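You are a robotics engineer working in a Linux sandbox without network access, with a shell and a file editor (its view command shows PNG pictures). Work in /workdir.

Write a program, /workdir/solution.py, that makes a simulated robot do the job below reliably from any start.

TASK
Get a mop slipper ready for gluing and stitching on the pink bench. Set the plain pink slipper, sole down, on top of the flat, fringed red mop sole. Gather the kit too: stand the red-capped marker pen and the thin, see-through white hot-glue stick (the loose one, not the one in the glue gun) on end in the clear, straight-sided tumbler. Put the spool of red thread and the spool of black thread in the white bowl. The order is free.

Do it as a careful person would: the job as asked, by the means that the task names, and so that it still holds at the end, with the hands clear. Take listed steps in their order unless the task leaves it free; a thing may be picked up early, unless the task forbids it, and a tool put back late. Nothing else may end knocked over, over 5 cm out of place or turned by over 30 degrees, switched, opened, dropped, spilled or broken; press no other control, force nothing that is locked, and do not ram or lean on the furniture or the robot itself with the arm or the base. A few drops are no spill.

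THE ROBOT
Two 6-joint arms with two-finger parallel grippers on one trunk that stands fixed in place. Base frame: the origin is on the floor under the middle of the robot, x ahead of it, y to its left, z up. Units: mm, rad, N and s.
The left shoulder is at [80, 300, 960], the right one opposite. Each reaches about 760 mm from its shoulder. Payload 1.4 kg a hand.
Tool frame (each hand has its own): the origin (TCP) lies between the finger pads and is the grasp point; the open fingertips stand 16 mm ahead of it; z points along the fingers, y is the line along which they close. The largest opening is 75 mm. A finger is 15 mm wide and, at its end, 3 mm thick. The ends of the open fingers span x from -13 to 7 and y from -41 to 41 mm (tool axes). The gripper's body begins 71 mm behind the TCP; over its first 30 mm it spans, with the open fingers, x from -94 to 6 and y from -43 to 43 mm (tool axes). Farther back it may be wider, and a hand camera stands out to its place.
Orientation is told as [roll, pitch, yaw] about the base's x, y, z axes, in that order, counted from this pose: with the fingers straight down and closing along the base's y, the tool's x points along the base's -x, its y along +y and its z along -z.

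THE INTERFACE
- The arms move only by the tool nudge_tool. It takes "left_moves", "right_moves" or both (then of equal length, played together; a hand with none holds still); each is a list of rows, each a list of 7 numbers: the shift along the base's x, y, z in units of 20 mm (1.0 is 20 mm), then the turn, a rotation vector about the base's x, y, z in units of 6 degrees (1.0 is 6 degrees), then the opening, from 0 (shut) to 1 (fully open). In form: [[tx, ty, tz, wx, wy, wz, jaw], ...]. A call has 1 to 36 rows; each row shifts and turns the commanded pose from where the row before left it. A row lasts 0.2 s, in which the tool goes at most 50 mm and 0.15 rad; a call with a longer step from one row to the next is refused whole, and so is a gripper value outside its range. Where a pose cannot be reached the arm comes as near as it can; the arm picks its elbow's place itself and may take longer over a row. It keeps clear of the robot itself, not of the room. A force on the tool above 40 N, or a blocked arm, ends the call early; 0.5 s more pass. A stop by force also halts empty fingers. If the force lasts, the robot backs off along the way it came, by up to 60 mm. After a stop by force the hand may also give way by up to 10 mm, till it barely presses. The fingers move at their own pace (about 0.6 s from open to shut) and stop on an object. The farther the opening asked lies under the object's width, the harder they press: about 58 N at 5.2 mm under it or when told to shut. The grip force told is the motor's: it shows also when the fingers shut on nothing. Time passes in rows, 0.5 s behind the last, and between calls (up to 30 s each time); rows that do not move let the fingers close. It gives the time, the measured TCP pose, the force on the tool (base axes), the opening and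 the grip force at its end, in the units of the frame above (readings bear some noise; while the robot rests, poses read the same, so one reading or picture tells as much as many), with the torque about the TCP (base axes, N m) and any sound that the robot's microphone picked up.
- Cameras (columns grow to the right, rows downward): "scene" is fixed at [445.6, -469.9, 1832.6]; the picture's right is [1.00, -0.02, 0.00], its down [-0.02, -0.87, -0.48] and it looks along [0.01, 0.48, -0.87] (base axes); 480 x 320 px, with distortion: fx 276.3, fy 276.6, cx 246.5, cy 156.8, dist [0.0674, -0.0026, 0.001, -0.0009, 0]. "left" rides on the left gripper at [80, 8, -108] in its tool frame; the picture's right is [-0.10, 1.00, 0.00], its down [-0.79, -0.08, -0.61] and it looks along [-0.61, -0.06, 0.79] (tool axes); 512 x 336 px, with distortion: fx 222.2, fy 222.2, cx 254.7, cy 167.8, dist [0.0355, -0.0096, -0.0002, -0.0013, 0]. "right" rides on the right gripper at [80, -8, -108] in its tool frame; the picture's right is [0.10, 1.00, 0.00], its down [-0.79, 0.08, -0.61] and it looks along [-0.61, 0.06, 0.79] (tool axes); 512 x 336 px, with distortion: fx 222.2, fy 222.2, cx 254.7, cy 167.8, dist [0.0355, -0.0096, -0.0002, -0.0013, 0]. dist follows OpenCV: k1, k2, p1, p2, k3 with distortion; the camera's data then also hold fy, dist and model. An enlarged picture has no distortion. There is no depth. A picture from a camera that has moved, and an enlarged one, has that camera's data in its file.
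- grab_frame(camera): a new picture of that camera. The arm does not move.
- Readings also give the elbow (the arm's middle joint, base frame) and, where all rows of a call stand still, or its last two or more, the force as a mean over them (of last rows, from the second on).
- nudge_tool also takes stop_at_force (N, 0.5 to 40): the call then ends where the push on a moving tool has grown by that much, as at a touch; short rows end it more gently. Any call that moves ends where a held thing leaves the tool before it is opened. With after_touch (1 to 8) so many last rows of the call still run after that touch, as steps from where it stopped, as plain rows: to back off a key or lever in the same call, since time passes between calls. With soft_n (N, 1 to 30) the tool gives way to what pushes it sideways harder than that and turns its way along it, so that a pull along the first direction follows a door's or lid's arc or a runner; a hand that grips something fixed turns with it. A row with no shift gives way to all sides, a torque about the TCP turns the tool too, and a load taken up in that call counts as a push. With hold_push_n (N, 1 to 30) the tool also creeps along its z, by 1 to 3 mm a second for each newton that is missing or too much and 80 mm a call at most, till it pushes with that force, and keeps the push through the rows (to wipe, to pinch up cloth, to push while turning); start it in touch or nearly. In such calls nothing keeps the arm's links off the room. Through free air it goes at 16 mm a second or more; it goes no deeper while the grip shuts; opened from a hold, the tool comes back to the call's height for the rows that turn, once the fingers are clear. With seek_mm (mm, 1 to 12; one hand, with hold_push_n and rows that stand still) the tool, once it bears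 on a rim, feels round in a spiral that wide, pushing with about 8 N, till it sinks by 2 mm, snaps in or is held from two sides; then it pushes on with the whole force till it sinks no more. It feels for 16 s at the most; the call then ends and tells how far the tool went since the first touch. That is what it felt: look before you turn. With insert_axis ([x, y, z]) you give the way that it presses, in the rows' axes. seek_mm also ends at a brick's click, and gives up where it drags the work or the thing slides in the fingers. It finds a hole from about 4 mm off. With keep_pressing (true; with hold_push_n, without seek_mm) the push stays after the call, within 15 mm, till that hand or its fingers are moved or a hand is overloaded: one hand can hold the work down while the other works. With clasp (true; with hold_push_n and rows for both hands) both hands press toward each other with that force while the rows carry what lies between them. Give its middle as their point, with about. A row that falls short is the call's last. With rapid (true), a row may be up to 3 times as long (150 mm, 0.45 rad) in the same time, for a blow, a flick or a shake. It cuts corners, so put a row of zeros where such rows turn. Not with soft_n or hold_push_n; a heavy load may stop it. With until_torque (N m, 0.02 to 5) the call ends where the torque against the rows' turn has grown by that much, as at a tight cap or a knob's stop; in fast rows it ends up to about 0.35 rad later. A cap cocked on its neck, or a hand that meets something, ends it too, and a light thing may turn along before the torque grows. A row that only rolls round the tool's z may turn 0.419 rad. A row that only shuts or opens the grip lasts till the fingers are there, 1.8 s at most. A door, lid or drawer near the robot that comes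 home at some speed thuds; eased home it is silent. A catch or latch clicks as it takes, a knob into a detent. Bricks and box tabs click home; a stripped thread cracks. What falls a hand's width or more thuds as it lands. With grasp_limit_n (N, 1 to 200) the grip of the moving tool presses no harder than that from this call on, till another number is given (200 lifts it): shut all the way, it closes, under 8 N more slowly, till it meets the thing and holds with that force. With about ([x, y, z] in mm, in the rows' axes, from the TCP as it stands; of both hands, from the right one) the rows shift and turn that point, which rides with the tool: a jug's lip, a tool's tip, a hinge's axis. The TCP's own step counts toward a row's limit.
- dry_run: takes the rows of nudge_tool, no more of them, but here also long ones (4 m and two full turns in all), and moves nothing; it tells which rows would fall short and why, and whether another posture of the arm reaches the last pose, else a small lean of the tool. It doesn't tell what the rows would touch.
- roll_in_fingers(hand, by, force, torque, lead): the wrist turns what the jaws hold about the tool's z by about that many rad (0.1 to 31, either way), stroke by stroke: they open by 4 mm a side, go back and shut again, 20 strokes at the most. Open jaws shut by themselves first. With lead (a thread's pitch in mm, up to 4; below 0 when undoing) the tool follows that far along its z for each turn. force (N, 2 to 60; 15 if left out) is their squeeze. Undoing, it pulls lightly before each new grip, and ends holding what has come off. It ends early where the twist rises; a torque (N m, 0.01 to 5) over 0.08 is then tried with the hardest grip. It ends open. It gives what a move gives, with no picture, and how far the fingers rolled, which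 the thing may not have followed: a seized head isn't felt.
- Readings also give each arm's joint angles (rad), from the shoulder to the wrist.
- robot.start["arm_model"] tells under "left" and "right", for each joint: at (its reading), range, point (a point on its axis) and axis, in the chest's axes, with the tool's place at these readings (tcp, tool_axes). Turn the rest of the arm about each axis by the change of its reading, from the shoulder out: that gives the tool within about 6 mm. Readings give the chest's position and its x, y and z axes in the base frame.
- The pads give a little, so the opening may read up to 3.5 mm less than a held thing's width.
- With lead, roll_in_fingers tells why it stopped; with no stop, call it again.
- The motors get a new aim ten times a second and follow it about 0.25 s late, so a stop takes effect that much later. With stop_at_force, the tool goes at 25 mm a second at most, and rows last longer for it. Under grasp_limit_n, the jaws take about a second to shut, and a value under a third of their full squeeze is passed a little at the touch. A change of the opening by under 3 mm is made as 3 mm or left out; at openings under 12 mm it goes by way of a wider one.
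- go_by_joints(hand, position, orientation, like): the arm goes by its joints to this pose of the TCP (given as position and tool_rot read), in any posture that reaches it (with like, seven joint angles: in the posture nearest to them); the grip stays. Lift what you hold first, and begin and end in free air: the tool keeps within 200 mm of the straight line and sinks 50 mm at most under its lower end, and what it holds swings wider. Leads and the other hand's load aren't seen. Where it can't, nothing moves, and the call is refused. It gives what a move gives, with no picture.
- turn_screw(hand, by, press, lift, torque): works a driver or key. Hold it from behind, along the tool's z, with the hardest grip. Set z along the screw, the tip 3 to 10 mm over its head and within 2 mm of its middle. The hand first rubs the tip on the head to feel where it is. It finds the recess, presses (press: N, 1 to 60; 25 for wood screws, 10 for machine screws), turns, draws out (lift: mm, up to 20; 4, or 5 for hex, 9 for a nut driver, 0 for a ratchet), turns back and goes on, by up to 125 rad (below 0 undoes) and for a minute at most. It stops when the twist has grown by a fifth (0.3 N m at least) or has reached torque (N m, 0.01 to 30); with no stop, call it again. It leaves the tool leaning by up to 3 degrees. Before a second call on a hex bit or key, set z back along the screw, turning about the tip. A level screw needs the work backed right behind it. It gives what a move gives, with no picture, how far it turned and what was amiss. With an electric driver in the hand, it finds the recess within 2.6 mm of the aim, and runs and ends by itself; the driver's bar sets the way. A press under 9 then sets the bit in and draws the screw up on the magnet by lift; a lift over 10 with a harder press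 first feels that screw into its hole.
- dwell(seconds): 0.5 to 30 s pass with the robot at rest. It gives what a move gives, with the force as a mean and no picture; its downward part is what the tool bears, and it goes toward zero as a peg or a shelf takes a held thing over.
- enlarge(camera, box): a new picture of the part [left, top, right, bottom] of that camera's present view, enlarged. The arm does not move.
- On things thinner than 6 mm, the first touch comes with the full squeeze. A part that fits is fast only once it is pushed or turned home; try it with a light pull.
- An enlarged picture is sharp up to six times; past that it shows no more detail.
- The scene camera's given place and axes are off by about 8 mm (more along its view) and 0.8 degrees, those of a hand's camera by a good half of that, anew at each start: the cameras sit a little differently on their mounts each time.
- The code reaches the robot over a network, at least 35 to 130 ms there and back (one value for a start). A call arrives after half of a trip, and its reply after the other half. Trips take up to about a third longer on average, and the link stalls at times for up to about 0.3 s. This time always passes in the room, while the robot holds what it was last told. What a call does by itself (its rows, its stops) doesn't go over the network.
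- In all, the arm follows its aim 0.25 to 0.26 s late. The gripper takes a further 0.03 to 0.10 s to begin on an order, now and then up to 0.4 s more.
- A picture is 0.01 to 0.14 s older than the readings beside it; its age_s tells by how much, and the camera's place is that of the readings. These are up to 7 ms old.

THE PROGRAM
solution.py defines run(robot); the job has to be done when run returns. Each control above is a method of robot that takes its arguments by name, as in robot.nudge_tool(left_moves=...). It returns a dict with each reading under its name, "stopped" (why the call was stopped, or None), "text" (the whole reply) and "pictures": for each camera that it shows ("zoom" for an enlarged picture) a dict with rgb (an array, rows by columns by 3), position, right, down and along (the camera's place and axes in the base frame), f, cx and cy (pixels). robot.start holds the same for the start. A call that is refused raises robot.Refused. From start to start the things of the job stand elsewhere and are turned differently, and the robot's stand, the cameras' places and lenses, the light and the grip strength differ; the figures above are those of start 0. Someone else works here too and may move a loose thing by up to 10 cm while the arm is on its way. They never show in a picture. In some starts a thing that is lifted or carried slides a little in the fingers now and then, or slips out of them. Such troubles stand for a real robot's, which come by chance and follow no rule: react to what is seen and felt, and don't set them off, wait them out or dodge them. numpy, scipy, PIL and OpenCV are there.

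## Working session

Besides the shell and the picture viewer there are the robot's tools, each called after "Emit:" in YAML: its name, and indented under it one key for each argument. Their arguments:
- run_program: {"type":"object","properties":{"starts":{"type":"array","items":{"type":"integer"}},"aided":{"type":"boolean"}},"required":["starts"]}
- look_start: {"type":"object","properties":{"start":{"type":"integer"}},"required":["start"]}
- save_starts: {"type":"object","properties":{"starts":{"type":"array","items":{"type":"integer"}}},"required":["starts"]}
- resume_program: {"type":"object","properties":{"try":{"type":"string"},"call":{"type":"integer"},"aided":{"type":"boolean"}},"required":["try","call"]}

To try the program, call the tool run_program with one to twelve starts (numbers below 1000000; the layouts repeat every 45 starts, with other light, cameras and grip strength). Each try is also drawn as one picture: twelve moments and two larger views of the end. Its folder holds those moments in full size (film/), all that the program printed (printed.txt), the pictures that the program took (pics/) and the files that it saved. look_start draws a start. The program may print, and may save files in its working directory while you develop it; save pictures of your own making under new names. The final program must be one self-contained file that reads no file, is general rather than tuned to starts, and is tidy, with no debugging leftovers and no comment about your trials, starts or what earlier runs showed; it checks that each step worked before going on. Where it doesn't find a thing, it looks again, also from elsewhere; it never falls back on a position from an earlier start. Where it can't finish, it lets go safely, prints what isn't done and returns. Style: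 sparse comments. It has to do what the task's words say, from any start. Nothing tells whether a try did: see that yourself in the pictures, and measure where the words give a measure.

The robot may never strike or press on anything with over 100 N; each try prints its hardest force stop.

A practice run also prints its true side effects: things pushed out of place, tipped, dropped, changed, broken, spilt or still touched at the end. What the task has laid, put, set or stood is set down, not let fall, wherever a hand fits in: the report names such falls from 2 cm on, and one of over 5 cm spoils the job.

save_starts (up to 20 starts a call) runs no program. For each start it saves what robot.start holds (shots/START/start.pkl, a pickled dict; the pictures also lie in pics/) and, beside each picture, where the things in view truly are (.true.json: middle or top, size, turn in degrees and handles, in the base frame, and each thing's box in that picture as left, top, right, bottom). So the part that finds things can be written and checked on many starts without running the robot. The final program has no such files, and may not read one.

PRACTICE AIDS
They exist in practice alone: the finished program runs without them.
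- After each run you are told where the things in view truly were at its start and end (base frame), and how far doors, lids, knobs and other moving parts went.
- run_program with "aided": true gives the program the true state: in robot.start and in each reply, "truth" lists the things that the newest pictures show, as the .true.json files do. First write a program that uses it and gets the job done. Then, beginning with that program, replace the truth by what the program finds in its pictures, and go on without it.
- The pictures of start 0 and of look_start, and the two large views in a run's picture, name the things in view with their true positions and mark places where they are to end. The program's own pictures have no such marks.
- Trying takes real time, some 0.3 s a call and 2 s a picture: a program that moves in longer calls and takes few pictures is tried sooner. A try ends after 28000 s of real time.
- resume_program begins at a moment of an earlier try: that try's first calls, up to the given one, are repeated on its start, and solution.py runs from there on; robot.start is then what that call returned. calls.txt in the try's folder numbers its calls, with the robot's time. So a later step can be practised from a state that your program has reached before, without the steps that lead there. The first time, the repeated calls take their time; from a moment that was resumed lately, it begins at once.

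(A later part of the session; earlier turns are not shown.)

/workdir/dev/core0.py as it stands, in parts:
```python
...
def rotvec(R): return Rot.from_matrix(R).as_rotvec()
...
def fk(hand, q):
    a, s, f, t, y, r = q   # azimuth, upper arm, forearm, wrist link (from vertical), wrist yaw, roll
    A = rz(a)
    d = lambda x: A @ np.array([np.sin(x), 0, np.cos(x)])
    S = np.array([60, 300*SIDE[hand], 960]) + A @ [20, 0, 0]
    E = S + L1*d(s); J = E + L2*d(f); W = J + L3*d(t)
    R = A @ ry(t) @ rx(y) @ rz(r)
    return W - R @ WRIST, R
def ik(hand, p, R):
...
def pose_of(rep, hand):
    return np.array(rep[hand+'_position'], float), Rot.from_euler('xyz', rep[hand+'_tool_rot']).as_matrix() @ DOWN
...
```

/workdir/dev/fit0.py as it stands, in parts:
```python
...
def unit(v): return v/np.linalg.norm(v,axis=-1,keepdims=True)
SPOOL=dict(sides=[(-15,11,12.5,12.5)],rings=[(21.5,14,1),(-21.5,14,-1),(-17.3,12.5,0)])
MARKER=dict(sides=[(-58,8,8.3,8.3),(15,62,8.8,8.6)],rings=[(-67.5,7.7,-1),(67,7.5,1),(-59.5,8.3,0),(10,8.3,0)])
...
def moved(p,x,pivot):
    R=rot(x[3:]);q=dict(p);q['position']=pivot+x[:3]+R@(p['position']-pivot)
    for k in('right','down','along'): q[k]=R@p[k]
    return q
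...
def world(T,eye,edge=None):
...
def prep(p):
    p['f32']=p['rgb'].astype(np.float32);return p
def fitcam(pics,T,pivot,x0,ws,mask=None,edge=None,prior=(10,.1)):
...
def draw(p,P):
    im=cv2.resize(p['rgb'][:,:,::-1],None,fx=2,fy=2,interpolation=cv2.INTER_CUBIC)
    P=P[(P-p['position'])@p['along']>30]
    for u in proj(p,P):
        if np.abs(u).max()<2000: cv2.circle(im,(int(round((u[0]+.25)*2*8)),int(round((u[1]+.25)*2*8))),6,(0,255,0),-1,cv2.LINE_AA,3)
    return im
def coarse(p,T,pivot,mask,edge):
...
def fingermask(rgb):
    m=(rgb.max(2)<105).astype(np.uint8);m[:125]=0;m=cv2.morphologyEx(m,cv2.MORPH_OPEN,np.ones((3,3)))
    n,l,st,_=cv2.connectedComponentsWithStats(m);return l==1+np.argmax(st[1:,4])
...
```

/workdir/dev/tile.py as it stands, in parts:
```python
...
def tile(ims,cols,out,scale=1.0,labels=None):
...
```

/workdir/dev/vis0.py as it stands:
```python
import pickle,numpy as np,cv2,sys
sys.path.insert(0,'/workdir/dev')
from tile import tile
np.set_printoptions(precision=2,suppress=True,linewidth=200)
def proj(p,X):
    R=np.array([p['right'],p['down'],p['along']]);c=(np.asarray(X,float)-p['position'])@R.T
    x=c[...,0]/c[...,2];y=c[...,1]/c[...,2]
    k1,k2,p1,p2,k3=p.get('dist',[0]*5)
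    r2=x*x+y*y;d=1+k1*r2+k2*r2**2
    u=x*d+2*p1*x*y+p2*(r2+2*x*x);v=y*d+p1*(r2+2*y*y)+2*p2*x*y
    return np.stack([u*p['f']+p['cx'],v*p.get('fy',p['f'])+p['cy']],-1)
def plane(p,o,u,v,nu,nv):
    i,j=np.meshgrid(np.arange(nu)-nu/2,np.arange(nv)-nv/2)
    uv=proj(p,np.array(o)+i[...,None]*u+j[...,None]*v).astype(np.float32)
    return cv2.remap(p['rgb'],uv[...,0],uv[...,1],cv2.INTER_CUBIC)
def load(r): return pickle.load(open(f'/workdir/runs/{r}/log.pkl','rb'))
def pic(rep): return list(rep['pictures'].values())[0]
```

View /workdir/dev/a.png

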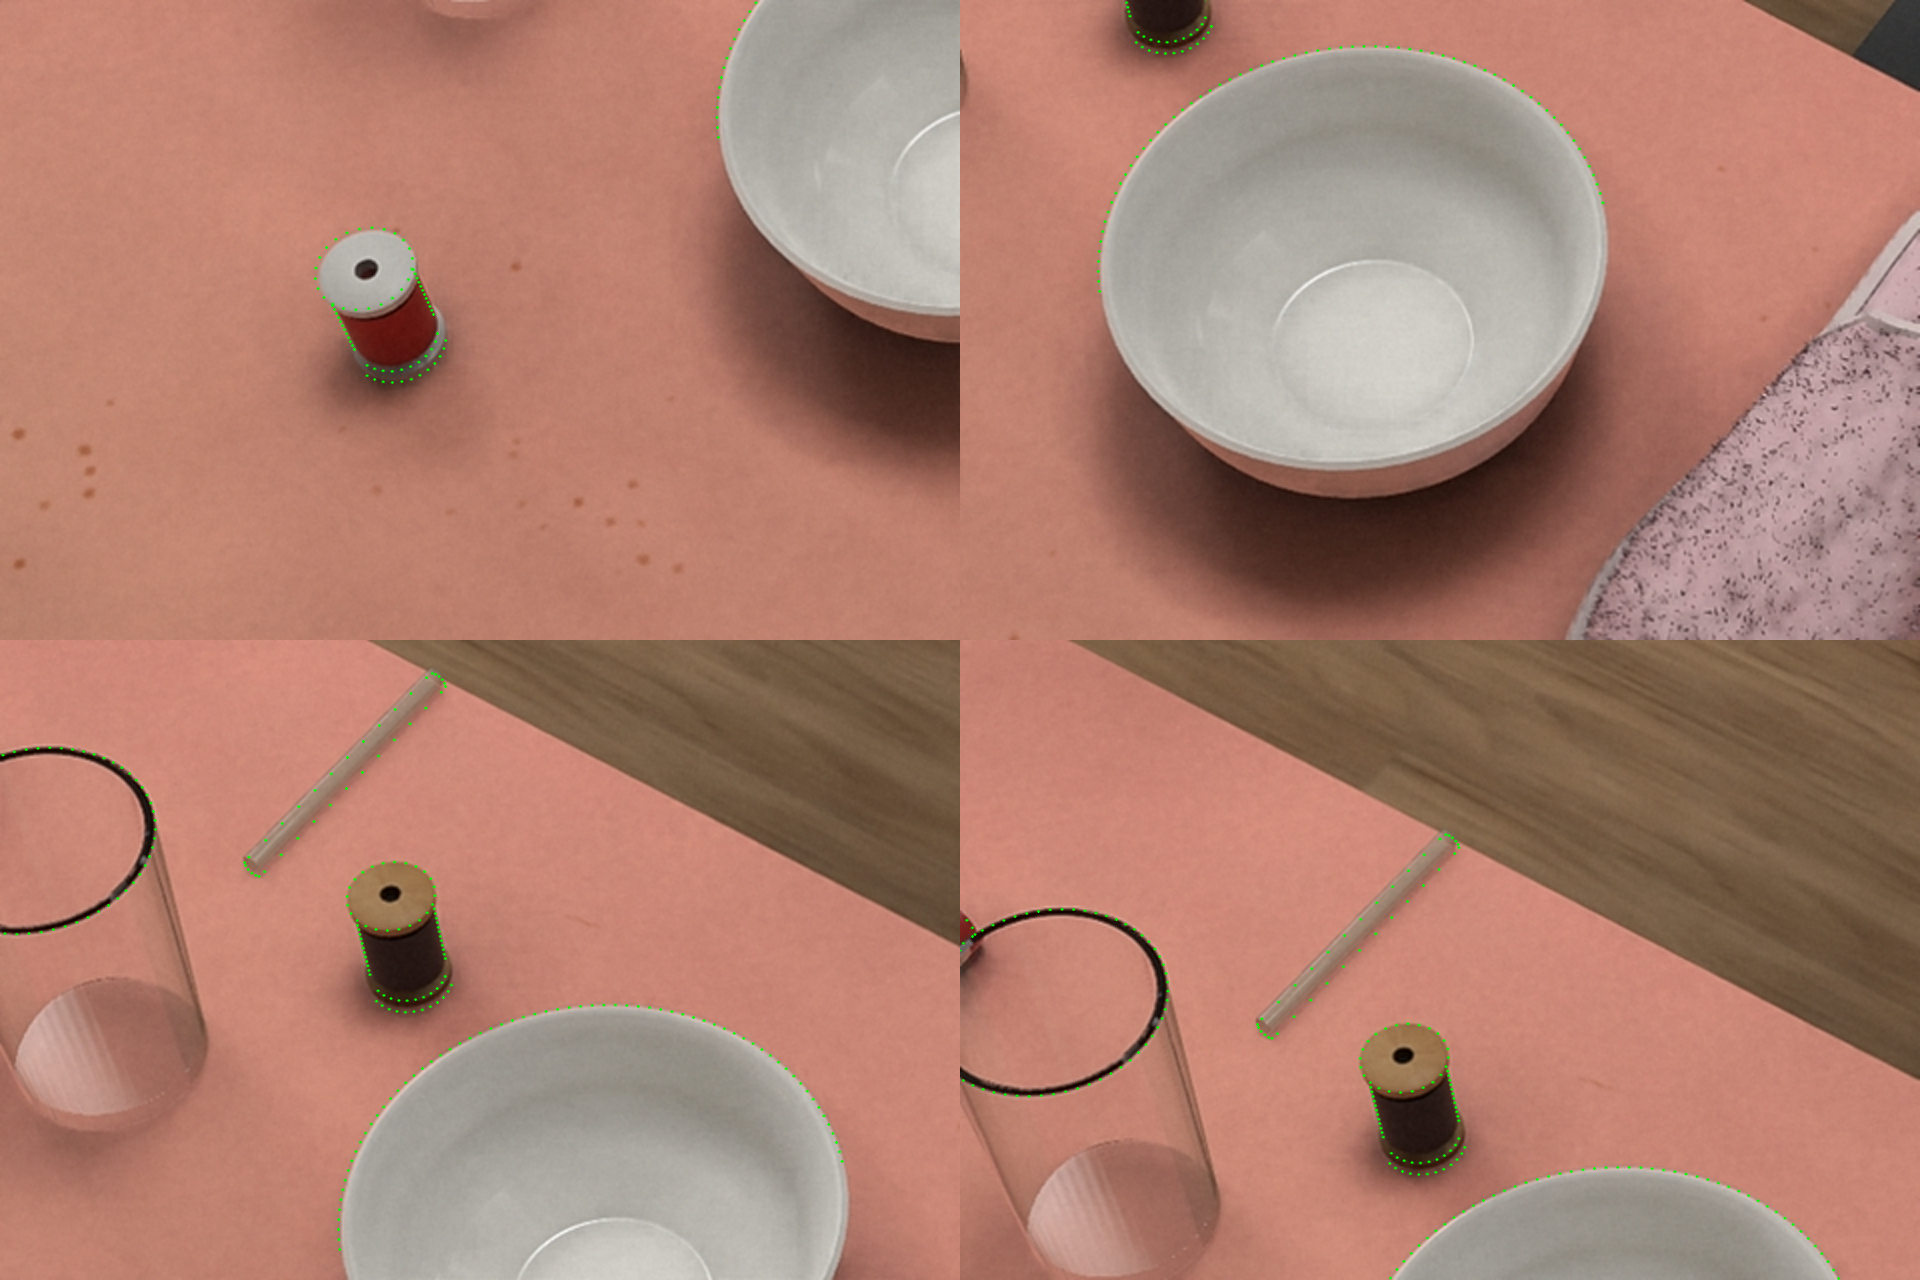

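```bash
cd /workdir; sed -i 's/(-17.3,12.5,0)/(-15.8,12.5,0)/; s/sides=\[(-15,11,12.5,12.5)\]/sides=[(-13,11,12.5,12.5)]/' dev/fit0.py; cat > dev/t3.py <<'E'
from fit0 import *
out=[]
for s in (0,3,4,5,8,13):
    L=load(f'006_start{s}');T=L[0][2]['truth']
    edge=[o for o in T if 'drawer' in o['name']][0]['centre'][0]-220
    last=None;ims=[]
    pj=[pic(r) for n,k,r in L if k and k['tag']=='jaw' and k.get('camera')=='right'][0]
    allp=[pic(r)['rgb'] for n,k,r in L if k and k['tag']=='pose' and k.get('camera')=='right']
    mask=cv2.dilate(fingermask(np.max(allp,0)).astype(np.uint8),np.ones((7,7)))>0
    for n,k,r in L:
        if 'right_position' in r: last=r
        if k and k['tag']=='pose' and k.get('camera')=='right':
            p=prep(pic(r));tcp,R=pose_of(last,'right');best=None
            for g in coarse(p,T,tcp,mask,edge):
                f=fitcam([p],T,tcp,np.r_[0,0,0,g],(8,5,3,2),mask,edge)
                if best is None or f[1]*f[2]>best[1]*best[2]: best=f
            x,good,nn,sd,C=best
            q=ik('right',tcp,R)
            print(s,'good %.2f %3d'%(good,nn),'dp',x[:3].round(1),'w',np.degrees(x[3:]).round(1),'tool',(R.T@x[:3]).round(1),np.degrees(R.T@x[3:]).round(1),'sd %.1f'%sd[:3].max(),'q',q.round(1))
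            out.append(dict(s=s,x=x,C=C,good=good,n=nn,rep=last,cam={k:v for k,v in p.items() if k not in('rgb','f32')}))
            ims.append(draw(moved(p,x,tcp),world(T,p['position'],edge)[0]))
    if s==3: tile(ims[:6],3,'dev/a.png',.66)
pickle.dump(out,open('dev/hand.pkl','wb'))
E
time python3 dev/t3.py
```

```text
0 good 0.65 414 dp [-4.5 -6.6  8.6] w [ 0.9  0.3 -0.9] tool [ -0.4  -3.7 -11.1] [-0.2 -0.1  1.3] sd 1.2 q [ 0.2 -0.3  1.7  2.5 -0.2 -0. ]
0 good 0.75 352 dp [-0.1 -0.7 13.8] w [ 0.1  0.3 -1.2] tool [ -2.1  -0.2 -13.7] [0.1 0.3 1.2] sd 1.2 q [0.2 0.4 1.5 3.  0.  0.4]
0 good 0.74 422 dp [-6.   3.1 10.7] w [ 0.5 -0.2 -1.1] tool [ -0.2   2.3 -12.4] [ 0.1 -0.1  1.3] sd 0.7 q [ 0.1 -0.   1.6  2.6  0.1  0.1]
0 good 0.72 365 dp [-3.4 -1.3 13.2] w [ 0.1  0.2 -1.4] tool [ -1.6  -0.4 -13.6] [0.4 0.1 1.4] sd 1.1 q [0.2 0.1 1.5 2.8 0.  0.2]
0 good 0.79 224 dp [-8.1  1.3  9.4] w [ 0.5 -0.1 -1.7] tool [  1.5   1.6 -12.3] [ 0.6 -0.1  1.7] sd 0.8 q [0.2 0.5 1.5 2.6 0.1 0.1]
0 good 0.68 354 dp [-6.6  0.6 12.9] w [ 0.4 -0.1 -1.2] tool [ -1.5   1.5 -14.4] [ 0.3 -0.2  1.2] sd 1.2 q [ 0.4 -0.3  1.6  2.6  0.1  0.4]
0 good 0.69 198 dp [-11.4   3.    4.8] w [-0.  -2.5 -1.1] tool [  7.5  -1.6 -10.1] [-0.9 -2.4  0.9] sd 1.3 q [-0.1  0.2  1.7  2.6 -0.   0.5]
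0 good 0.75 400 dp [-6.7 -1.  11. ] w [-0.  -0.  -1.7] tool [  2.3   1.3 -12.7] [0.6 0.2 1.5] sd 0.8 q [ 0.1  0.2  1.6  2.8 -0.  -0.4]
0 good 0.73 251 dp [-2.1 -1.2 12.5] w [ 0.5  0.7 -1.7] tool [ -2.5   2.9 -12.1] [0.6 0.1 1.8] sd 1.1 q [ 0.2  0.5  1.5  2.7 -0.   1. ]
0 good 0.79 288 dp [-5.7  1.5 10.4] w [-0.4 -0.7 -1.2] tool [  2.3   4.2 -10.9] [ 0.8 -0.1  1.2] sd 0.9 q [-0.   0.6  1.5  3.   0.  -0.8]
0 good 0.78 352 dp [ 1.6 -1.3 13.8] w [-0.1 -0.2 -1.3] tool [ -2.6   1.6 -13.7] [-0.  -0.4  1.3] sd 1.4 q [ 0.2  0.2  1.6  3.  -0.   1.1]
0 good 0.78 187 dp [-4.4  5.7  7.7] w [-1.3 -1.6 -1.2] tool [ 6.3  1.1 -8.4] [-0.2 -2.1  1.1] sd 1.0 q [-0.2  0.6  1.4  3.   0.   0.6]
3 good 0.57 228 dp [ 4.5  0.2 -5.5] w [-0.6  2.5 -2.7] tool [-1.1  0.2  7.1] [2.4 1.9 2.1] sd 0.8 q [0.2 0.6 1.5 2.6 0.1 0.4]
3 good 0.75 237 dp [ 2.2  2.9 -5.1] w [-0.   2.1 -2.5] tool [1.5 2.7 5.4] [1.7 1.9 2.1] sd 1.0 q [-0.   0.2  1.6  2.5 -0.   0.1]
3 good 0.75 260 dp [5.6 0.6 2.9] w [-1.5  3.1 -1.5] tool [-5.3  1.5 -3.2] [1.9 2.8 1.6] sd 2.5 q [-0.1  0.4  1.5  3.2 -0.   0. ]
3 good 0.76 392 dp [ 4.2  1.5 -0.4] w [-1.7  2.7 -2.8] tool [-3.8  1.2  2. ] [2.6 2.5 2.3] sd 1.1 q [ 0.2  0.1  1.5  2.8 -0.   0.2]
3 good 0.71 346 dp [ 2.8  0.6 -1.1] w [-1.9  2.5 -2.9] tool [-2.  -1.1  2.1] [1.1 3.2 2.6] sd 1.0 q [ 0.3  0.3  1.4  2.8 -0.1 -0.3]
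3 good 0.69 385 dp [ 2.3  1.5 -2.7] w [-1.5  2.4 -3. ] tool [-1.   0.8  3.6] [2.2 2.5 2.4] sd 0.5 q [0.3 0.2 1.7 2.7 0.  0.1]
3 good 0.71 229 dp [-1.5 -1.  -6.9] w [-1.   1.2 -2.9] tool [3.9 2.8 5.2] [0.5 2.3 2.4] sd 0.7 q [ 0.3  0.6  1.5  2.7 -0.1 -0.8]
3 good 0.77 246 dp [-1.9  2.9 -8.7] w [-0.6  0.5 -2.2] tool [2.6 5.4 7.2] [0.9 1.2 1.8] sd 1.3 q [-0.   0.5  1.6  2.8  0.1 -0.5]
3 good 0.72 310 dp [ 1.3  0.2 -5.5] w [-1.4  1.6 -2.6] tool [0.3 0.9 5.6] [0.5 2.7 1.9] sd 0.8 q [ 0.3  0.8  1.2  2.8  0.1 -0.5]
3 good 0.72 318 dp [-1.2  2.9 -6.2] w [-1.1  1.6 -2.6] tool [2.3 3.7 5.5] [1.3 2.1 2. ] sd 0.9 q [ 0.1  0.5  1.6  2.7 -0.1 -0.3]
3 good 0.66 282 dp [ 1.2  2.8 -4. ] w [-1.1  1.9 -2.2] tool [-0.9  3.   3.9] [0.9 2.6 1.6] sd 1.0 q [ 0.1  0.5  1.6  2.8  0.1 -0.3]
3 good 0.78 352 dp [-0.3 -2.7 -2.1] w [-1.1  2.  -2.9] tool [3.2 0.2 1.3] [-0.9  2.6  2.4] sd 2.0 q [ 0.2 -0.1  1.6  2.7 -0.1 -1.1]
4 good 0.65 220 dp [-5.3  0.2 -5. ] w [-1.5  3.5  3.3] tool [ 7.2 -1.   0.7] [-0.3  2.6 -4.3] sd 0.7 q [-0.   0.3  1.7  2.5  0.2  0.2]
4 good 0.82 299 dp [-3.1 -2.   4.6] w [-0.7  4.1  3.2] tool [ 0.7 -2.8 -5.2] [ 1.   3.7 -3.5] sd 1.6 q [0.  0.1 1.5 2.8 0.1 0.4]
4 good 0.69 372 dp [-2.7 -5.7 -0.5] w [-2.1  2.1  2.8] tool [ 5.3 -3.  -1.7] [-0.8  2.7 -3. ] sd 0.7 q [ 0.2  0.4  1.4  2.7 -0.1 -0.4]
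4 good 0.77 254 dp [-4.1  0.9  4.9] w [-0.2  3.4  3.5] tool [ 3.5 -0.1 -5.4] [ 0.6  3.3 -3.6] sd 0.9 q [0.  0.8 1.3 3.  0.  0.3]
4 good 0.72 334 dp [-1.3 -7.6  0.9] w [-2.4  3.1  2.9] tool [ 2.2 -6.9 -2.7] [ 0.5  3.8 -3. ] sd 0.8 q [ 0.3  0.4  1.5  2.7 -0.1  0.1]
4 good 0.69 398 dp [-2.7 -3.9 -1.8] w [-2.6  3.3  3. ] tool [ 3.1 -3.9 -0.9] [ 0.4  4.  -3.3] sd 1.1 q [ 0.2 -0.1  1.6  2.5 -0.1  0.2]
4 good 0.84 243 dp [-1.5  1.5  7.7] w [0.1 3.7 3.5] tool [ 0.5  1.3 -7.8] [-0.3  3.6 -3.5] sd 1.8 q [-0.1  0.2  1.5  3.   0.   0. ]
4 good 0.75 239 dp [ 1.2 -4.7  5.5] w [-0.9  2.9  3.3] tool [ 3.  -4.  -5.3] [-2.1  2.  -3.3] sd 2.0 q [ 0.2  0.4  1.4  3.   0.  -0.8]
4 good 0.79 306 dp [ 0.6 -5.6  4.1] w [-1.9  3.4  3.1] tool [ 3.4 -4.8 -3.7] [-2.2  2.8 -3.5] sd 1.0 q [ 0.3  0.5  1.5  2.9  0.1 -0.7]
4 good 0.75 297 dp [ 0.6 -6.6  0.3] w [-1.4  2.1  3.2] tool [ 6.4 -1.4 -0.8] [-2.3  1.  -3.1] sd 0.5 q [ 0.3  0.3  1.6  2.9 -0.  -1.1]
4 good 0.76 356 dp [-5.1  0.6  0.4] w [-0.4  3.   3.6] tool [ 3.7 -2.8 -2.1] [ 1.8  2.8 -3.3] sd 1.1 q [-0.1  0.2  1.7  2.8 -0.1  0.7]
4 good 0.79 293 dp [-4.9 -3.3 -1. ] w [-1.8  3.4  2.9] tool [ 4.2 -3.9 -1.4] [ 0.7  3.3 -3.3] sd 1.0 q [0.1 0.2 1.6 2.7 0.  0.2]
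5 good 0.78 260 dp [-2.1  5.8  0.2] w [1.3 2.6 1.4] tool [ 3.3  5.  -1.3] [-1.   2.9 -1.1] sd 1.5 q [-0.1 -0.   1.5  2.8  0.   0.2]
5 good 0.77 411 dp [-3.9  3.1  0.1] w [0.1 2.7 1. ] tool [ 4.1  2.5 -1.4] [ 0.1  2.8 -0.7] sd 1.0 q [0.3 0.1 1.6 2.8 0.1 0.4]
5 good 0.71 216 dp [-5.1  7.1  1.6] w [0.4 3.  1. ] tool [ 5.7  5.8 -3.5] [-0.1  3.1 -1. ] sd 1.4 q [-0.1  0.9  1.3  2.8  0.   0.1]
5 good 0.77 281 dp [-4.3 -0.5 -6.6] w [-0.3  2.8  1. ] tool [7.3 1.8 2.6] [-1.3  2.6 -0.6] sd 0.8 q [ 0.2  0.3  1.7  2.5 -0.  -0.2]
5 good 0.73 363 dp [-4.5  3.6  0.9] w [0.2 3.1 1.1] tool [ 3.7  4.2 -1.9] [-0.9  3.1 -0.8] sd 0.5 q [ 0.2  0.5  1.5  2.9 -0.   0. ]
5 good 0.80 305 dp [-7.   2.9 -4.5] w [0.2 2.3 1. ] tool [6.2 6.2 1. ] [-1.7  1.9 -0.7] sd 0.8 q [ 0.   0.7  1.4  2.7 -0.1 -0.4]
5 good 0.70 391 dp [-4.3  1.4 -2.6] w [-0.   3.   1.2] tool [ 4.8  2.1 -0. ] [-1.1  2.9 -0.9] sd 1.0 q [ 0.2 -0.1  1.7  2.6  0.1  0. ]
5 good 0.68 340 dp [-6.7 -3.7 -2.7] w [0.7 1.8 1. ] tool [4.4 6.6 1.8] [-1.9 -0.6 -0.9] sd 0.6 q [ 0.1  0.8  1.4  3.  -0.  -1.4]
5 good 0.72 232 dp [ 2.6  5.4 -1.6] w [0.9 2.9 1.7] tool [5.1 2.7 2.2] [ 2.3  2.4 -1.2] sd 0.9 q [0.  0.2 1.7 2.5 0.1 1.3]
5 good 0.78 310 dp [0.9 5.4 2.7] w [1.7 1.8 0.9] tool [ 2.7  4.8 -2.8] [-0.2  2.5 -1. ] sd 1.4 q [-0.1  0.3  1.5  3.2  0.   0.6]
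5 good 0.75 313 dp [1.2 3.5 2.7] w [1.2 2.5 1. ] tool [ 1.9  3.6 -2.1] [ 1.3  2.6 -0.4] sd 1.0 q [-0.   0.3  1.6  2.9 -0.1  0.9]
5 good 0.75 302 dp [2.  3.3 1.6] w [1.3 2.7 0.9] tool [ 1.9  3.6 -1. ] [ 1.8  2.5 -0.5] sd 1.0 q [ 0.   0.5  1.4  2.9 -0.   1.1]
8 good 0.72 381 dp [ 0.5 -5.3  1.9] w [ 0.1  1.8 -2.2] tool [ 1.3 -4.8 -2.7] [0.1 1.6 2.4] sd 1.2 q [ 0.3  0.1  1.5  2.7 -0.1 -0.2]
8 good 0.77 368 dp [-1.3 -1.8  1.7] w [ 0.3  1.3 -1.9] tool [ 1.1 -1.6 -2.1] [-0.   1.3  1.9] sd 0.9 q [ 0.2  0.3  1.6  2.8  0.1 -0. ]
8 good 0.78 288 dp [-0.7 -4.8  1.6] w [-0.2  0.9 -2.4] tool [ 2.3 -4.1 -1.9] [0.3 0.9 2.4] sd 1.1 q [ 0.3  0.4  1.4  3.   0.  -0.1]
8 good 0.72 278 dp [ 0.7 -4.9  0.2] w [ 1.9  1.5 -1.3] tool [-2.4 -4.3  0.3] [-0.6  2.   1.8] sd 1.4 q [-0.1  0.   1.6  2.8  0.   0.3]
8 good 0.70 262 dp [-0.7 -2.2  0.5] w [ 1.2  1.1 -1.9] tool [ 0.2 -2.3 -0.6] [-0.5  1.3  2.1] sd 1.5 q [-0.1  0.3  1.5  2.9  0.   0. ]
8 good 0.78 368 dp [-1.6 -3.6  1.1] w [ 0.9  1.4 -2.3] tool [ 2.  -3.1 -1.8] [-0.3  1.2  2.5] sd 1.0 q [-0.1  0.2  1.6  2.7 -0.1 -0.4]
8 good 0.80 279 dp [-2.1 -4.6 -1.4] w [ 0.6  1.4 -1.9] tool [ 1.  -5.  -1.2] [0.6 0.6 2.3] sd 0.9 q [ 0.2  0.3  1.5  2.6 -0.2  0.5]
8 good 0.69 285 dp [0.  0.1 5.3] w [ 1.2  1.7 -2. ] tool [-0.3  0.9 -5.2] [1.5 1.3 2.1] sd 1.3 q [-0.1  0.2  1.7  3.  -0.   1.1]
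8 good 0.74 351 dp [-2.9 -2.6 -0.4] w [ 1.4  0.8 -2. ] tool [ 3.  -2.  -1.5] [-0.1  0.9  2.4] sd 1.1 q [-0.1  0.   1.8  2.5 -0.1 -0.3]
8 good 0.70 352 dp [ 1.4 -4.5  2.7] w [ 0.8  1.6 -2. ] tool [ 2.7 -4.5 -1.3] [-1.3  1.2  2.1] sd 0.9 q [ 0.2  0.1  1.7  2.6  0.2 -0.9]
8 good 0.77 244 dp [-1.3 -1.3  2.9] w [ 0.3  1.2 -2.1] tool [ 0.3 -1.5 -3.1] [0.4 1.1 2.1] sd 1.5 q [ 0.   0.4  1.5  3.  -0.   0.4]
8 good 0.73 323 dp [-0.  -4.3  1.2] w [ 0.3  1.2 -2.2] tool [ 3.9 -1.  -1.8] [-0.7  0.8  2.3] sd 1.3 q [ 0.2 -0.1  1.7  2.7 -0.1 -1.2]
13 good 0.81 303 dp [ 5.2 -4.8 -1.3] w [-0.9  5.5 -1.4] tool [-4.7 -5.   2.2] [1.  5.5 1.4] sd 1.1 q [-0.1  0.6  1.3  2.9 -0.  -0.1]
13 good 0.74 329 dp [ -0.6 -11.   -3.3] w [-0.9  4.3 -1.6] tool [ -3.4 -10.4   3.4] [2.8 3.4 1.3] sd 1.6 q [-0.   0.2  1.5  2.9  0.   0.4]
13 good 0.77 284 dp [ 4.9 -9.7 -4. ] w [-1.1  5.2 -2. ] tool [ -2.7 -10.    5. ] [1.5 5.2 1.7] sd 0.9 q [ 0.   0.3  1.5  2.8 -0.  -0. ]
13 good 0.75 354 dp [  7.1 -11.6  -1.5] w [-2.4  4.5 -1.8] tool [ -1.6 -13.4   1.8] [0.8 5.  1.7] sd 0.9 q [ 0.2  0.5  1.4  2.9 -0.  -0.2]
13 good 0.65 237 dp [  3.1  -5.3 -11.6] w [-0.   5.  -2.2] tool [ 4.  -6.1 10.9] [1.9 4.7 1.8] sd 0.9 q [-0.   0.5  1.6  2.5 -0.   0.1]
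13 good 0.78 322 dp [  1.6 -11.2  -4.5] w [-0.8  4.2 -1.9] tool [ -1.8 -10.6   5.7] [2.3 3.9 1. ] sd 1.1 q [0.1 0.  1.7 2.7 0.1 0.3]
13 good 0.71 297 dp [ 7.5 -8.7 -7.4] w [-1.1  4.  -2.1] tool [ 6.5 -7.9  9.2] [-1.6  4.1  1.6] sd 0.7 q [ 0.3  0.3  1.7  2.5  0.  -0.7]
13 good 0.71 223 dp [ -1.5 -12.8  -1.2] w [-2.6  2.9 -0.9] tool [ -7.5 -10.4   1.4] [3.9 0.4 1. ] sd 1.5 q [ 0.3  0.4  1.5  3.2 -0.   1. ]
13 good 0.76 357 dp [ 4.1 -8.2 -7.6] w [-1.1  4.8 -2. ] tool [ 0.2 -9.3  7.4] [1.9 4.6 1.9] sd 0.7 q [ 0.1  0.1  1.7  2.6 -0.1  0.1]
13 good 0.56 263 dp [ 1.8 -7.5 -9.5] w [ 1.2  6.1 -1.6] tool [-5.  -6.7  9. ] [5.7 2.5 1.8] sd 1.8 q [-0.1 -0.3  1.8  2.5 -0.   1.1]
13 good 0.76 322 dp [ -0.5 -11.8  -6.2] w [-1.5  4.3 -1.8] tool [ -5.2 -11.3   5. ] [3.9 2.4 1.7] sd 1.0 q [ 0.1  0.3  1.5  2.9 -0.   0.7]
13 good 0.81 156 dp [ -6.   -5.9 -14.7] w [-0.   3.4 -0.4] tool [  2.8 -14.4   8.6] [3.  1.6 0.1] sd 1.0 q [0.  0.4 1.7 2.5 0.1 1. ]
real	0m24.744s
user	0m23.845s
sys	0m3.136s
```

```bash
cd /workdir; cat > dev/t4.py <<'E'
from fit0 import *
D=pickle.load(open('dev/hand.pkl','rb'))
def toq(j):  # joint increments -> own absolute angles
    return np.array([j[0],j[1],j[1]+j[2],j[1]+j[2]+j[3],j[4],j[5]])
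def jac(q):
    p,R=fk('right',q);J=[]
    for k in range(6):
        p2,R2=fk('right',q+toq(np.eye(6)[k]*1e-5));J.append(np.r_[p2-p,rotvec(R2@R.T)]/1e-5)
    return np.array(J).T
def grav(q):
    a,s,f,t,y,r=q
    t4=np.sin(t)*0.15*1.0; t3=np.sin(f)*.25*1.6+t4; t2=np.sin(s)*.264*2.8+t3
    return np.array([0,t2,t3,t4,0,0])
def design(d,mode):
    tcp,R=pose_of(d['rep'],'right');q=ik('right',tcp,R);J=jac(q)
    c=d['cam']['position']
    M=np.zeros((6,6));M[:3,:3]=R;M[3:,3:]=R
    for k in range(3): M[:3,3+k]=np.cross(R[:,k],tcp-c)
    A=[J,M];pr=[np.radians([3]*6),np.r_[[5]*3,np.radians([.35]*3)]]
    if 'g' in mode: A.append((J*grav(q))[:,1:4]);pr.append(np.radians([3,3,10]))
    if 'b' in mode:
        B=np.zeros((6,3));B[:3]=np.eye(3);A.append(B);pr.append([10]*3)
    return np.hstack(A),np.concatenate(pr),J
for mode in ('','g','b','gb'):
  tot=[];print('mode',mode)
  for s in (0,3,4,5,8,13):
    ds=[d for d in D if d['s']==s and d['good']>.62]
    H=0;g=0;As=[]
    for d in ds:
        A,pr,J=design(d,mode);W=np.linalg.inv(d['C']+np.diag([1,1,1,.003,.003,.003])**2);H=H+A.T@W@A;g=g+A.T@W@d['x'];As.append(A)
    x=np.linalg.solve(H+np.diag(1/pr**2),g)
    res=np.array([d['x']-A@x for d,A in zip(ds,As)]);tot.append(res)
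    print(s,'joint',np.degrees(x[:6]).round(1),'cam',x[6:9].round(1),np.degrees(x[9:12]).round(1),np.degrees(x[12:15]).round(1) if 'g' in mode else '',x[-3:].round(1) if 'b' in mode else '','res',res[:,:3].std(0).round(1),np.degrees(res[:,3:].std(0)).round(2))
  tot=np.vstack(tot);print(tot[:,:3].std(0),np.degrees(tot[:,3:].std(0)))
E
python3 dev/t4.py
```

```text
mode 
0 joint [ 0.4  0.2 -0.3  0.1  1.   1.7] cam [  2.3  -0.5 -11.6] [-0.5 -0.3  0. ]   res [2.6 2.  2.4] [0.33 0.89 0.24]
3 joint [ 0.3  2.2 -1.8  1.3  1.5  2.4] cam [-1.4  2.3 -4. ] [0.4 0.3 0. ]   res [1.4 1.2 1.9] [0.24 0.58 0.29]
4 joint [-0.5  2.7 -2.5  2.4 -0.7 -3.7] cam [ 1.4  1.9 -9.9] [ 0.5  0.7 -0.1]   res [1.1 1.8 2.4] [0.16 0.38 0.26]
5 joint [-0.6  1.7 -1.7  1.9 -1.4 -1.2] cam [ 1.3  5.2 -5.2] [ 0.2  0.5 -0.1]   res [0.5 1.6 2.1] [0.23 0.3  0.19]
8 joint [-0.4  1.5 -1.4  1.  -0.2  1.8] cam [ 1.7 -1.6 -5.5] [0.1 0.2 0. ]   res [1.  1.3 1.3] [0.35 0.36 0.27]
13 joint [ 0.5  3.7 -3.8  4.   2.   1.7] cam [-4.  -8.4 -2.7] [-0.3  0.5  0.1]   res [2.  2.7 2.9] [0.23 0.39 0.44]
[1.65 1.85 2.23] [0.27 0.53 0.29]
mode g
0 joint [ 0.4 -0.3  0.4  0.2  1.   1.7] cam [ 2.2 -0.4 -8.8] [-0.5 -0.3  0. ] [ 0.3 -2.1  6.8]  res [2.6 2.1 2.4] [0.32 0.9  0.24]
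3 joint [ 0.2  4.1 -2.4  1.4  1.4  2.3] cam [ 0.1  3.3 -7.8] [ 0.5  0.2 -0. ] [-1.4  0.2 -3.8]  res [1.4 1.  1.8] [0.2  0.5  0.28]
4 joint [-0.4  4.6 -3.2  2.5 -0.6 -3.7] cam [  2.6   1.8 -11.9] [ 0.3  0.5 -0.1] [-2.   0.7 -2.3]  res [1.3 1.7 1.5] [0.17 0.35 0.26]
5 joint [-0.5  2.3 -2.8  2.4 -1.3 -1.2] cam [ 2.   4.7 -2.3] [ 0.1  0.4 -0.1] [-0.6  0.8  6.4]  res [0.6 1.6 1.5] [0.24 0.3  0.18]
8 joint [-0.4  2.4 -1.6  0.9 -0.2  1.8] cam [ 2.  -1.7 -7.6] [0.1 0.3 0. ] [-1.1  0.7 -4.2]  res [1.  1.3 1.2] [0.34 0.33 0.27]
13 joint [ 0.6  5.8 -5.6  4.4  2.1  1.8] cam [-2.4 -9.4 -2.5] [-0.4  0.3  0.1] [-2.3  2.2  2. ]  res [2.1 2.7 1.7] [0.21 0.53 0.47]
[1.66 1.84 1.73] [0.26 0.53 0.3 ]
mode b
0 joint [ 0.4  0.3 -1.6  1.3  1.   1.7] cam [  1.9  -0.2 -12.9] [-0.5 -0.3  0. ]  [-0.3 -0.4 -7. ] res [2.6 1.9 2.4] [0.32 0.89 0.23]
3 joint [0.4 1.2 0.1 0.8 1.5 2.5] cam [ 0.7  3.8 -2.2] [ 0.6  0.1 -0. ]  [ 7.4 -0.2  4.7] res [1.1 0.8 1.8] [0.22 0.57 0.28]
4 joint [-0.3  0.2  0.5  2.3 -0.6 -3.6] cam [ 1.4  1.3 -7.2] [ 0.4  0.4 -0.1]  [12.   0.6  1.2] res [1.  1.  1.6] [0.15 0.38 0.26]
5 joint [-0.2  0.7 -1.4  2.9 -1.3 -0.9] cam [ 2.2  5.3 -6.5] [ 0.2  0.4 -0.1]  [ 7.1 -2.2 -6. ] res [0.6 1.  1.2] [0.22 0.32 0.18]
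8 joint [-0.4  0.3  0.1  0.8 -0.2  1.8] cam [ 1.6 -1.7 -4.9] [0.2 0.2 0. ]  [5.5 0.  0.7] res [1.1 1.3 1.3] [0.35 0.36 0.28]
13 joint [0.8 0.5 0.1 3.7 2.  2. ] cam [-2.1 -8.9 -3.4] [-0.3  0.2  0.1]  [18.1 -1.1 -1.3] res [1.6 1.2 0.8] [0.2  0.42 0.46]
[1.48 1.29 1.61] [0.26 0.53 0.29]
mode gb
0 joint [ 0.4 -0.1 -0.7  1.3  1.   1.7] cam [  2.   -0.2 -10.3] [-0.5 -0.3  0. ] [ 0.2 -2.3  6.5] [ 0.1 -0.5 -6.4] res [2.6 2.  2.4] [0.32 0.9  0.23]
3 joint [0.4 1.9 0.2 0.7 1.5 2.4] cam [ 0.9  4.  -4.1] [ 0.6  0.  -0. ] [-0.4 -0.6 -2.2] [ 6.6 -0.3  4.8] res [1.1 0.8 1.8] [0.2  0.53 0.28]
4 joint [-0.3  0.2  0.3  2.3 -0.6 -3.6] cam [ 1.4  1.3 -7.3] [ 0.4  0.4 -0.1] [-0.   0.5 -0.6] [11.8  0.6  1.5] res [1.  1.  1.6] [0.15 0.38 0.26]
5 joint [-0.2 -0.2 -1.2  3.  -1.3 -0.9] cam [ 2.1  5.5 -2. ] [ 0.3  0.4 -0.1] [ 0.5 -0.3  7.6] [ 7.7 -2.3 -4.5] res [0.6 1.1 1.2] [0.22 0.21 0.18]
8 joint [-0.3  0.7 -0.2  0.7 -0.2  1.9] cam [ 1.7 -1.7 -6.7] [0.1 0.2 0. ] [-0.3  0.7 -4.6] [ 5.3 -0.4  0.6] res [1.1 1.3 1.3] [0.35 0.35 0.28]
13 joint [ 0.8 -0.3 -0.   3.8  2.   2.1] cam [-2.4 -8.7 -0.9] [-0.2  0.3  0.1] [0.5 0.7 2.7] [18.9 -1.5 -0.8] res [1.6 1.1 0.8] [0.2  0.43 0.45]
[1.49 1.3  1.61] [0.26 0.52 0.29]
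```

```bash
cd /workdir; cat > dev/t2.py <<'E'
from fit0 import *
L=load('006_start3');ims=[]
last=None
for n,k,r in L:
    if 'right_position' in r: last=r
    if k and k['tag']=='jaw' and k.get('camera')=='right':
        p=pic(r);tcp,R=pose_of(last,'right');g=last['right_finger_gap']
        im=cv2.resize((255*(p['rgb'][100:336,60:450,::-1]/255.)**.6).astype(np.uint8),None,fx=2.5,fy=2.5,interpolation=cv2.INTER_CUBIC)
        for sgn in(1,-1):
          for X in([7,g/2,16],[-7,g/2,16],[7,g/2,-71],[-94,g/2,-71],[6,43,-71]):
            u=(proj(p,tcp+R@(np.array(X)*[1,sgn,1]))+.5-[60,100])*2.5-.5
            cv2.circle(im,tuple(int(x) for x in u),3,(0,255,0),-1)
        ims.append(im)
        print(R.T@(p['position']-tcp),np.array([p['right'],p['down'],p['along']])@R)
tile(ims[:3]+[cv2.resize((255*(cv2.imread('runs/005_start1/pics/024_zoom.png')[:260,:330]/255.)**.6).astype(np.uint8),None,fx=2.25,fy=2.25)],2,'dev/a.png')
E
python3 dev/t2.py
```

```text
[  80.11   -7.07 -107.98] [[ 0.1   1.    0.  ]
 [-0.79  0.08 -0.61]
 [-0.61  0.06  0.79]]
[  80.18   -7.12 -108.06] [[ 0.1   1.    0.  ]
 [-0.79  0.08 -0.61]
 [-0.61  0.06  0.79]]
[  80.18   -7.02 -108.06] [[ 0.1   1.    0.  ]
 [-0.79  0.08 -0.61]
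 [-0.61  0.06  0.79]]
[  79.98   -6.97 -108.12] [[ 0.1   1.    0.  ]
 [-0.79  0.08 -0.61]
 [-0.61  0.06  0.79]]
```

View /workdir/dev/a.png

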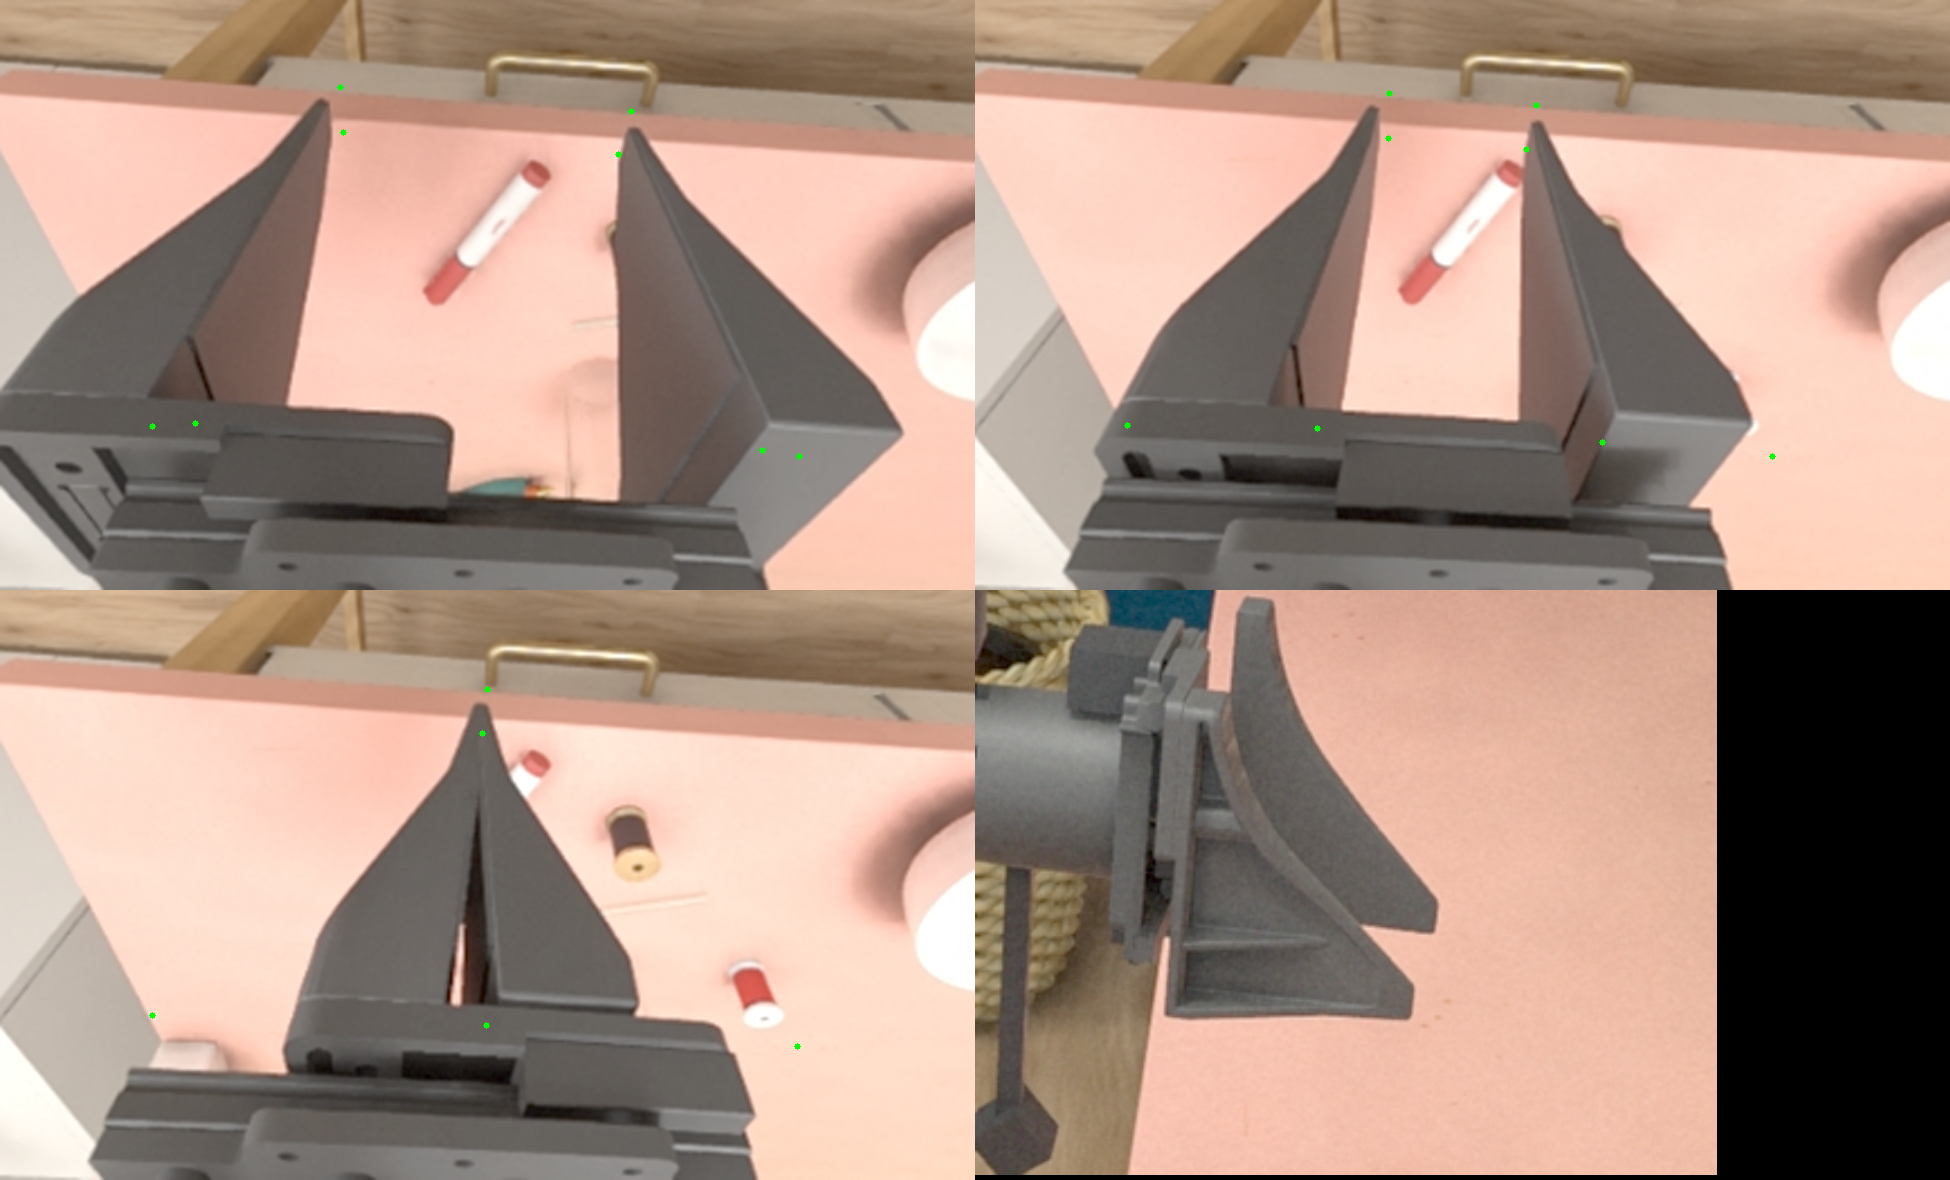

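```bash
cd /workdir; cat > dev/tips.py <<'E'
from fit0 import *
def ray(p,uv):
    K=np.array([[p['f'],0,p['cx']],[0,p.get('fy',p['f']),p['cy']],[0,0,1]])
    x=cv2.undistortPoints(np.array(uv,float).reshape(-1,1,2),K,np.array(p.get('dist',[0]*5),float)).reshape(-1,2)
    return unit(np.c_[x,np.ones(len(x))]@np.array([p['right'],p['down'],p['along']]))
def tip(g,u0):
    x0,y0=int(u0[0])-26,int(u0[1])-26
    w=cv2.resize(g[y0:y0+70,x0:x0+52],None,fx=4,fy=4,interpolation=cv2.INTER_CUBIC)
    dark=np.percentile(w,5)
    th=dark+.3*(np.percentile(w,60)-dark)
    for it in range(2):
        m=cv2.morphologyEx((w<th).astype(np.uint8),cv2.MORPH_OPEN,np.ones((5,5)))
        n,l,st,_=cv2.connectedComponentsWithStats(m);m=l==1+np.argmax(st[1:,4]);ys,xs=np.nonzero(m)
        top=ys.min();cx=xs[ys<top+10].mean()
        bg=np.median(w[max(0,top-14):max(1,top-6),max(0,int(cx)-10):int(cx)+10]);fg=np.median(w[m&(np.arange(len(w))[:,None]<top+50)]);th=(bg+fg)/2
    k=ys<top+12
    return np.array([x0+(xs[k].mean()+.5)/4-.5,y0+(ys[k].mean()+.5)/4-.5])
def tipfit(p,rgb,tcp,R,gap):
    g=rgb.astype(np.float32).max(2)
    U=[tip(g,proj(p,tcp+R@[5,sg*(gap/2+1),15])) for sg in(-1,1)]
    d=ray(p,U)@R;c=R.T@(p['position']-tcp)
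    ab=np.linalg.lstsq(np.c_[-d[0],d[1]],[0,gap+2,0],rcond=None)[0]
    return c+(ab[0]*d[0]+ab[1]*d[1])/2,ab[1]*d[1]-ab[0]*d[0],c
if __name__=='__main__':
  for h in('right','left'):
    A=[]
    for s in range(50):
        d=pickle.load(open(f'shots/{s}/start.pkl','rb'));p=d['pictures'][h];tcp,R=pose_of(d,h)
        A.append(np.concatenate(tipfit(p,p['rgb'],tcp,R,d[h+'_finger_gap'])))
    A=np.array(A);print(h,np.median(A,0),A.mean(0),A.std(0));print(A[[0,3,4,5,8,13]])
  for s in (0,3,4,5,8,13):
    L=load(f'006_start{s}');o=[]
    for n,k,r in L:
        if 'right_position' in r: last=r
        if k and k['tag']=='jaw' and k.get('camera')=='right' and last['right_finger_gap']>30:
            p=pic(r);o.append(tipfit(p,p['rgb'],*pose_of(last,'right'),last['right_finger_gap'])[0])
    print(s,*o)
E
python3 dev/tips.py
```

```text
right [   8.63    0.22   12.44   -0.02   77.     -0.01   80.09   -6.95 -108.31] [   7.95    0.68   12.3     1.17   76.68    0.65   80.08   -6.96 -108.28] [4.43 3.18 5.27 3.98 1.07 2.23 0.25 0.18 0.21]
[[   4.97   -1.65   21.67    0.47   77.1     0.27   79.8    -6.82 -108.47]
 [   6.78   -1.68    7.58   -0.61   76.99   -0.39   80.07   -6.84 -108.09]
 [   5.78    0.2    16.27   -0.41   77.     -0.25   80.25   -6.94 -108.34]
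 [   3.01   -4.61   12.44   -0.22   77.1    -0.14   80.15   -6.87 -108.5 ]
 [   4.84    2.6    12.76    0.44   77.1     0.27   79.96   -6.78 -108.33]
 [   9.41    6.82    8.51    0.45   77.      0.27   80.12   -7.14 -108.46]]
left [   6.74    1.19   12.35   -0.     77.     -0.     79.03    9.01 -107.05] [   6.96    1.37   12.65    0.24   76.78    0.13   79.03    9.   -107.04] [5.17 2.8  4.83 3.39 0.91 1.83 0.14 0.15 0.15]
[[  18.67    0.38   23.44   -0.73   77.09   -0.34   79.05    8.98 -106.77]
 [   3.54    1.3    13.44    0.09   77.      0.05   79.14    9.18 -107.06]
 [   1.43    5.43    8.35    0.32   77.      0.22   79.05    8.83 -106.96]
 [   9.13    0.89    6.79    0.23   77.1     0.14   79.07    9.06 -106.83]
 [   4.63    4.88    9.14    0.28   77.1     0.18   78.97    9.04 -106.89]
 [   0.66    1.09   12.53   -0.69   76.99   -0.46   79.12    8.84 -107.13]]
0 [ 5.5  -1.72 21.43] [ 6.95 -1.82 19.2 ] [ 5.03 -1.43 21.46]
3 [ 6.78 -1.96  7.62] [ 8.18 -2.03  5.27] [ 6.78 -1.84  7.54]
4 [ 3.49 -3.93 31.87] [ 5.04 -0.14 17.03] [-0.95 -5.85 39.12]
5 [16.1  -3.03  6.78] [ 4.28 -4.18 10.83] [15.21 -3.84  8.73]
8 [ 5.08  2.17 12.78] [ 6.13  2.21 10.94] [ 4.99  2.4  12.72]
13 [9.47 6.79 8.48] [ 7.76  6.32 11.58] [9.3  7.03 8.55]
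```

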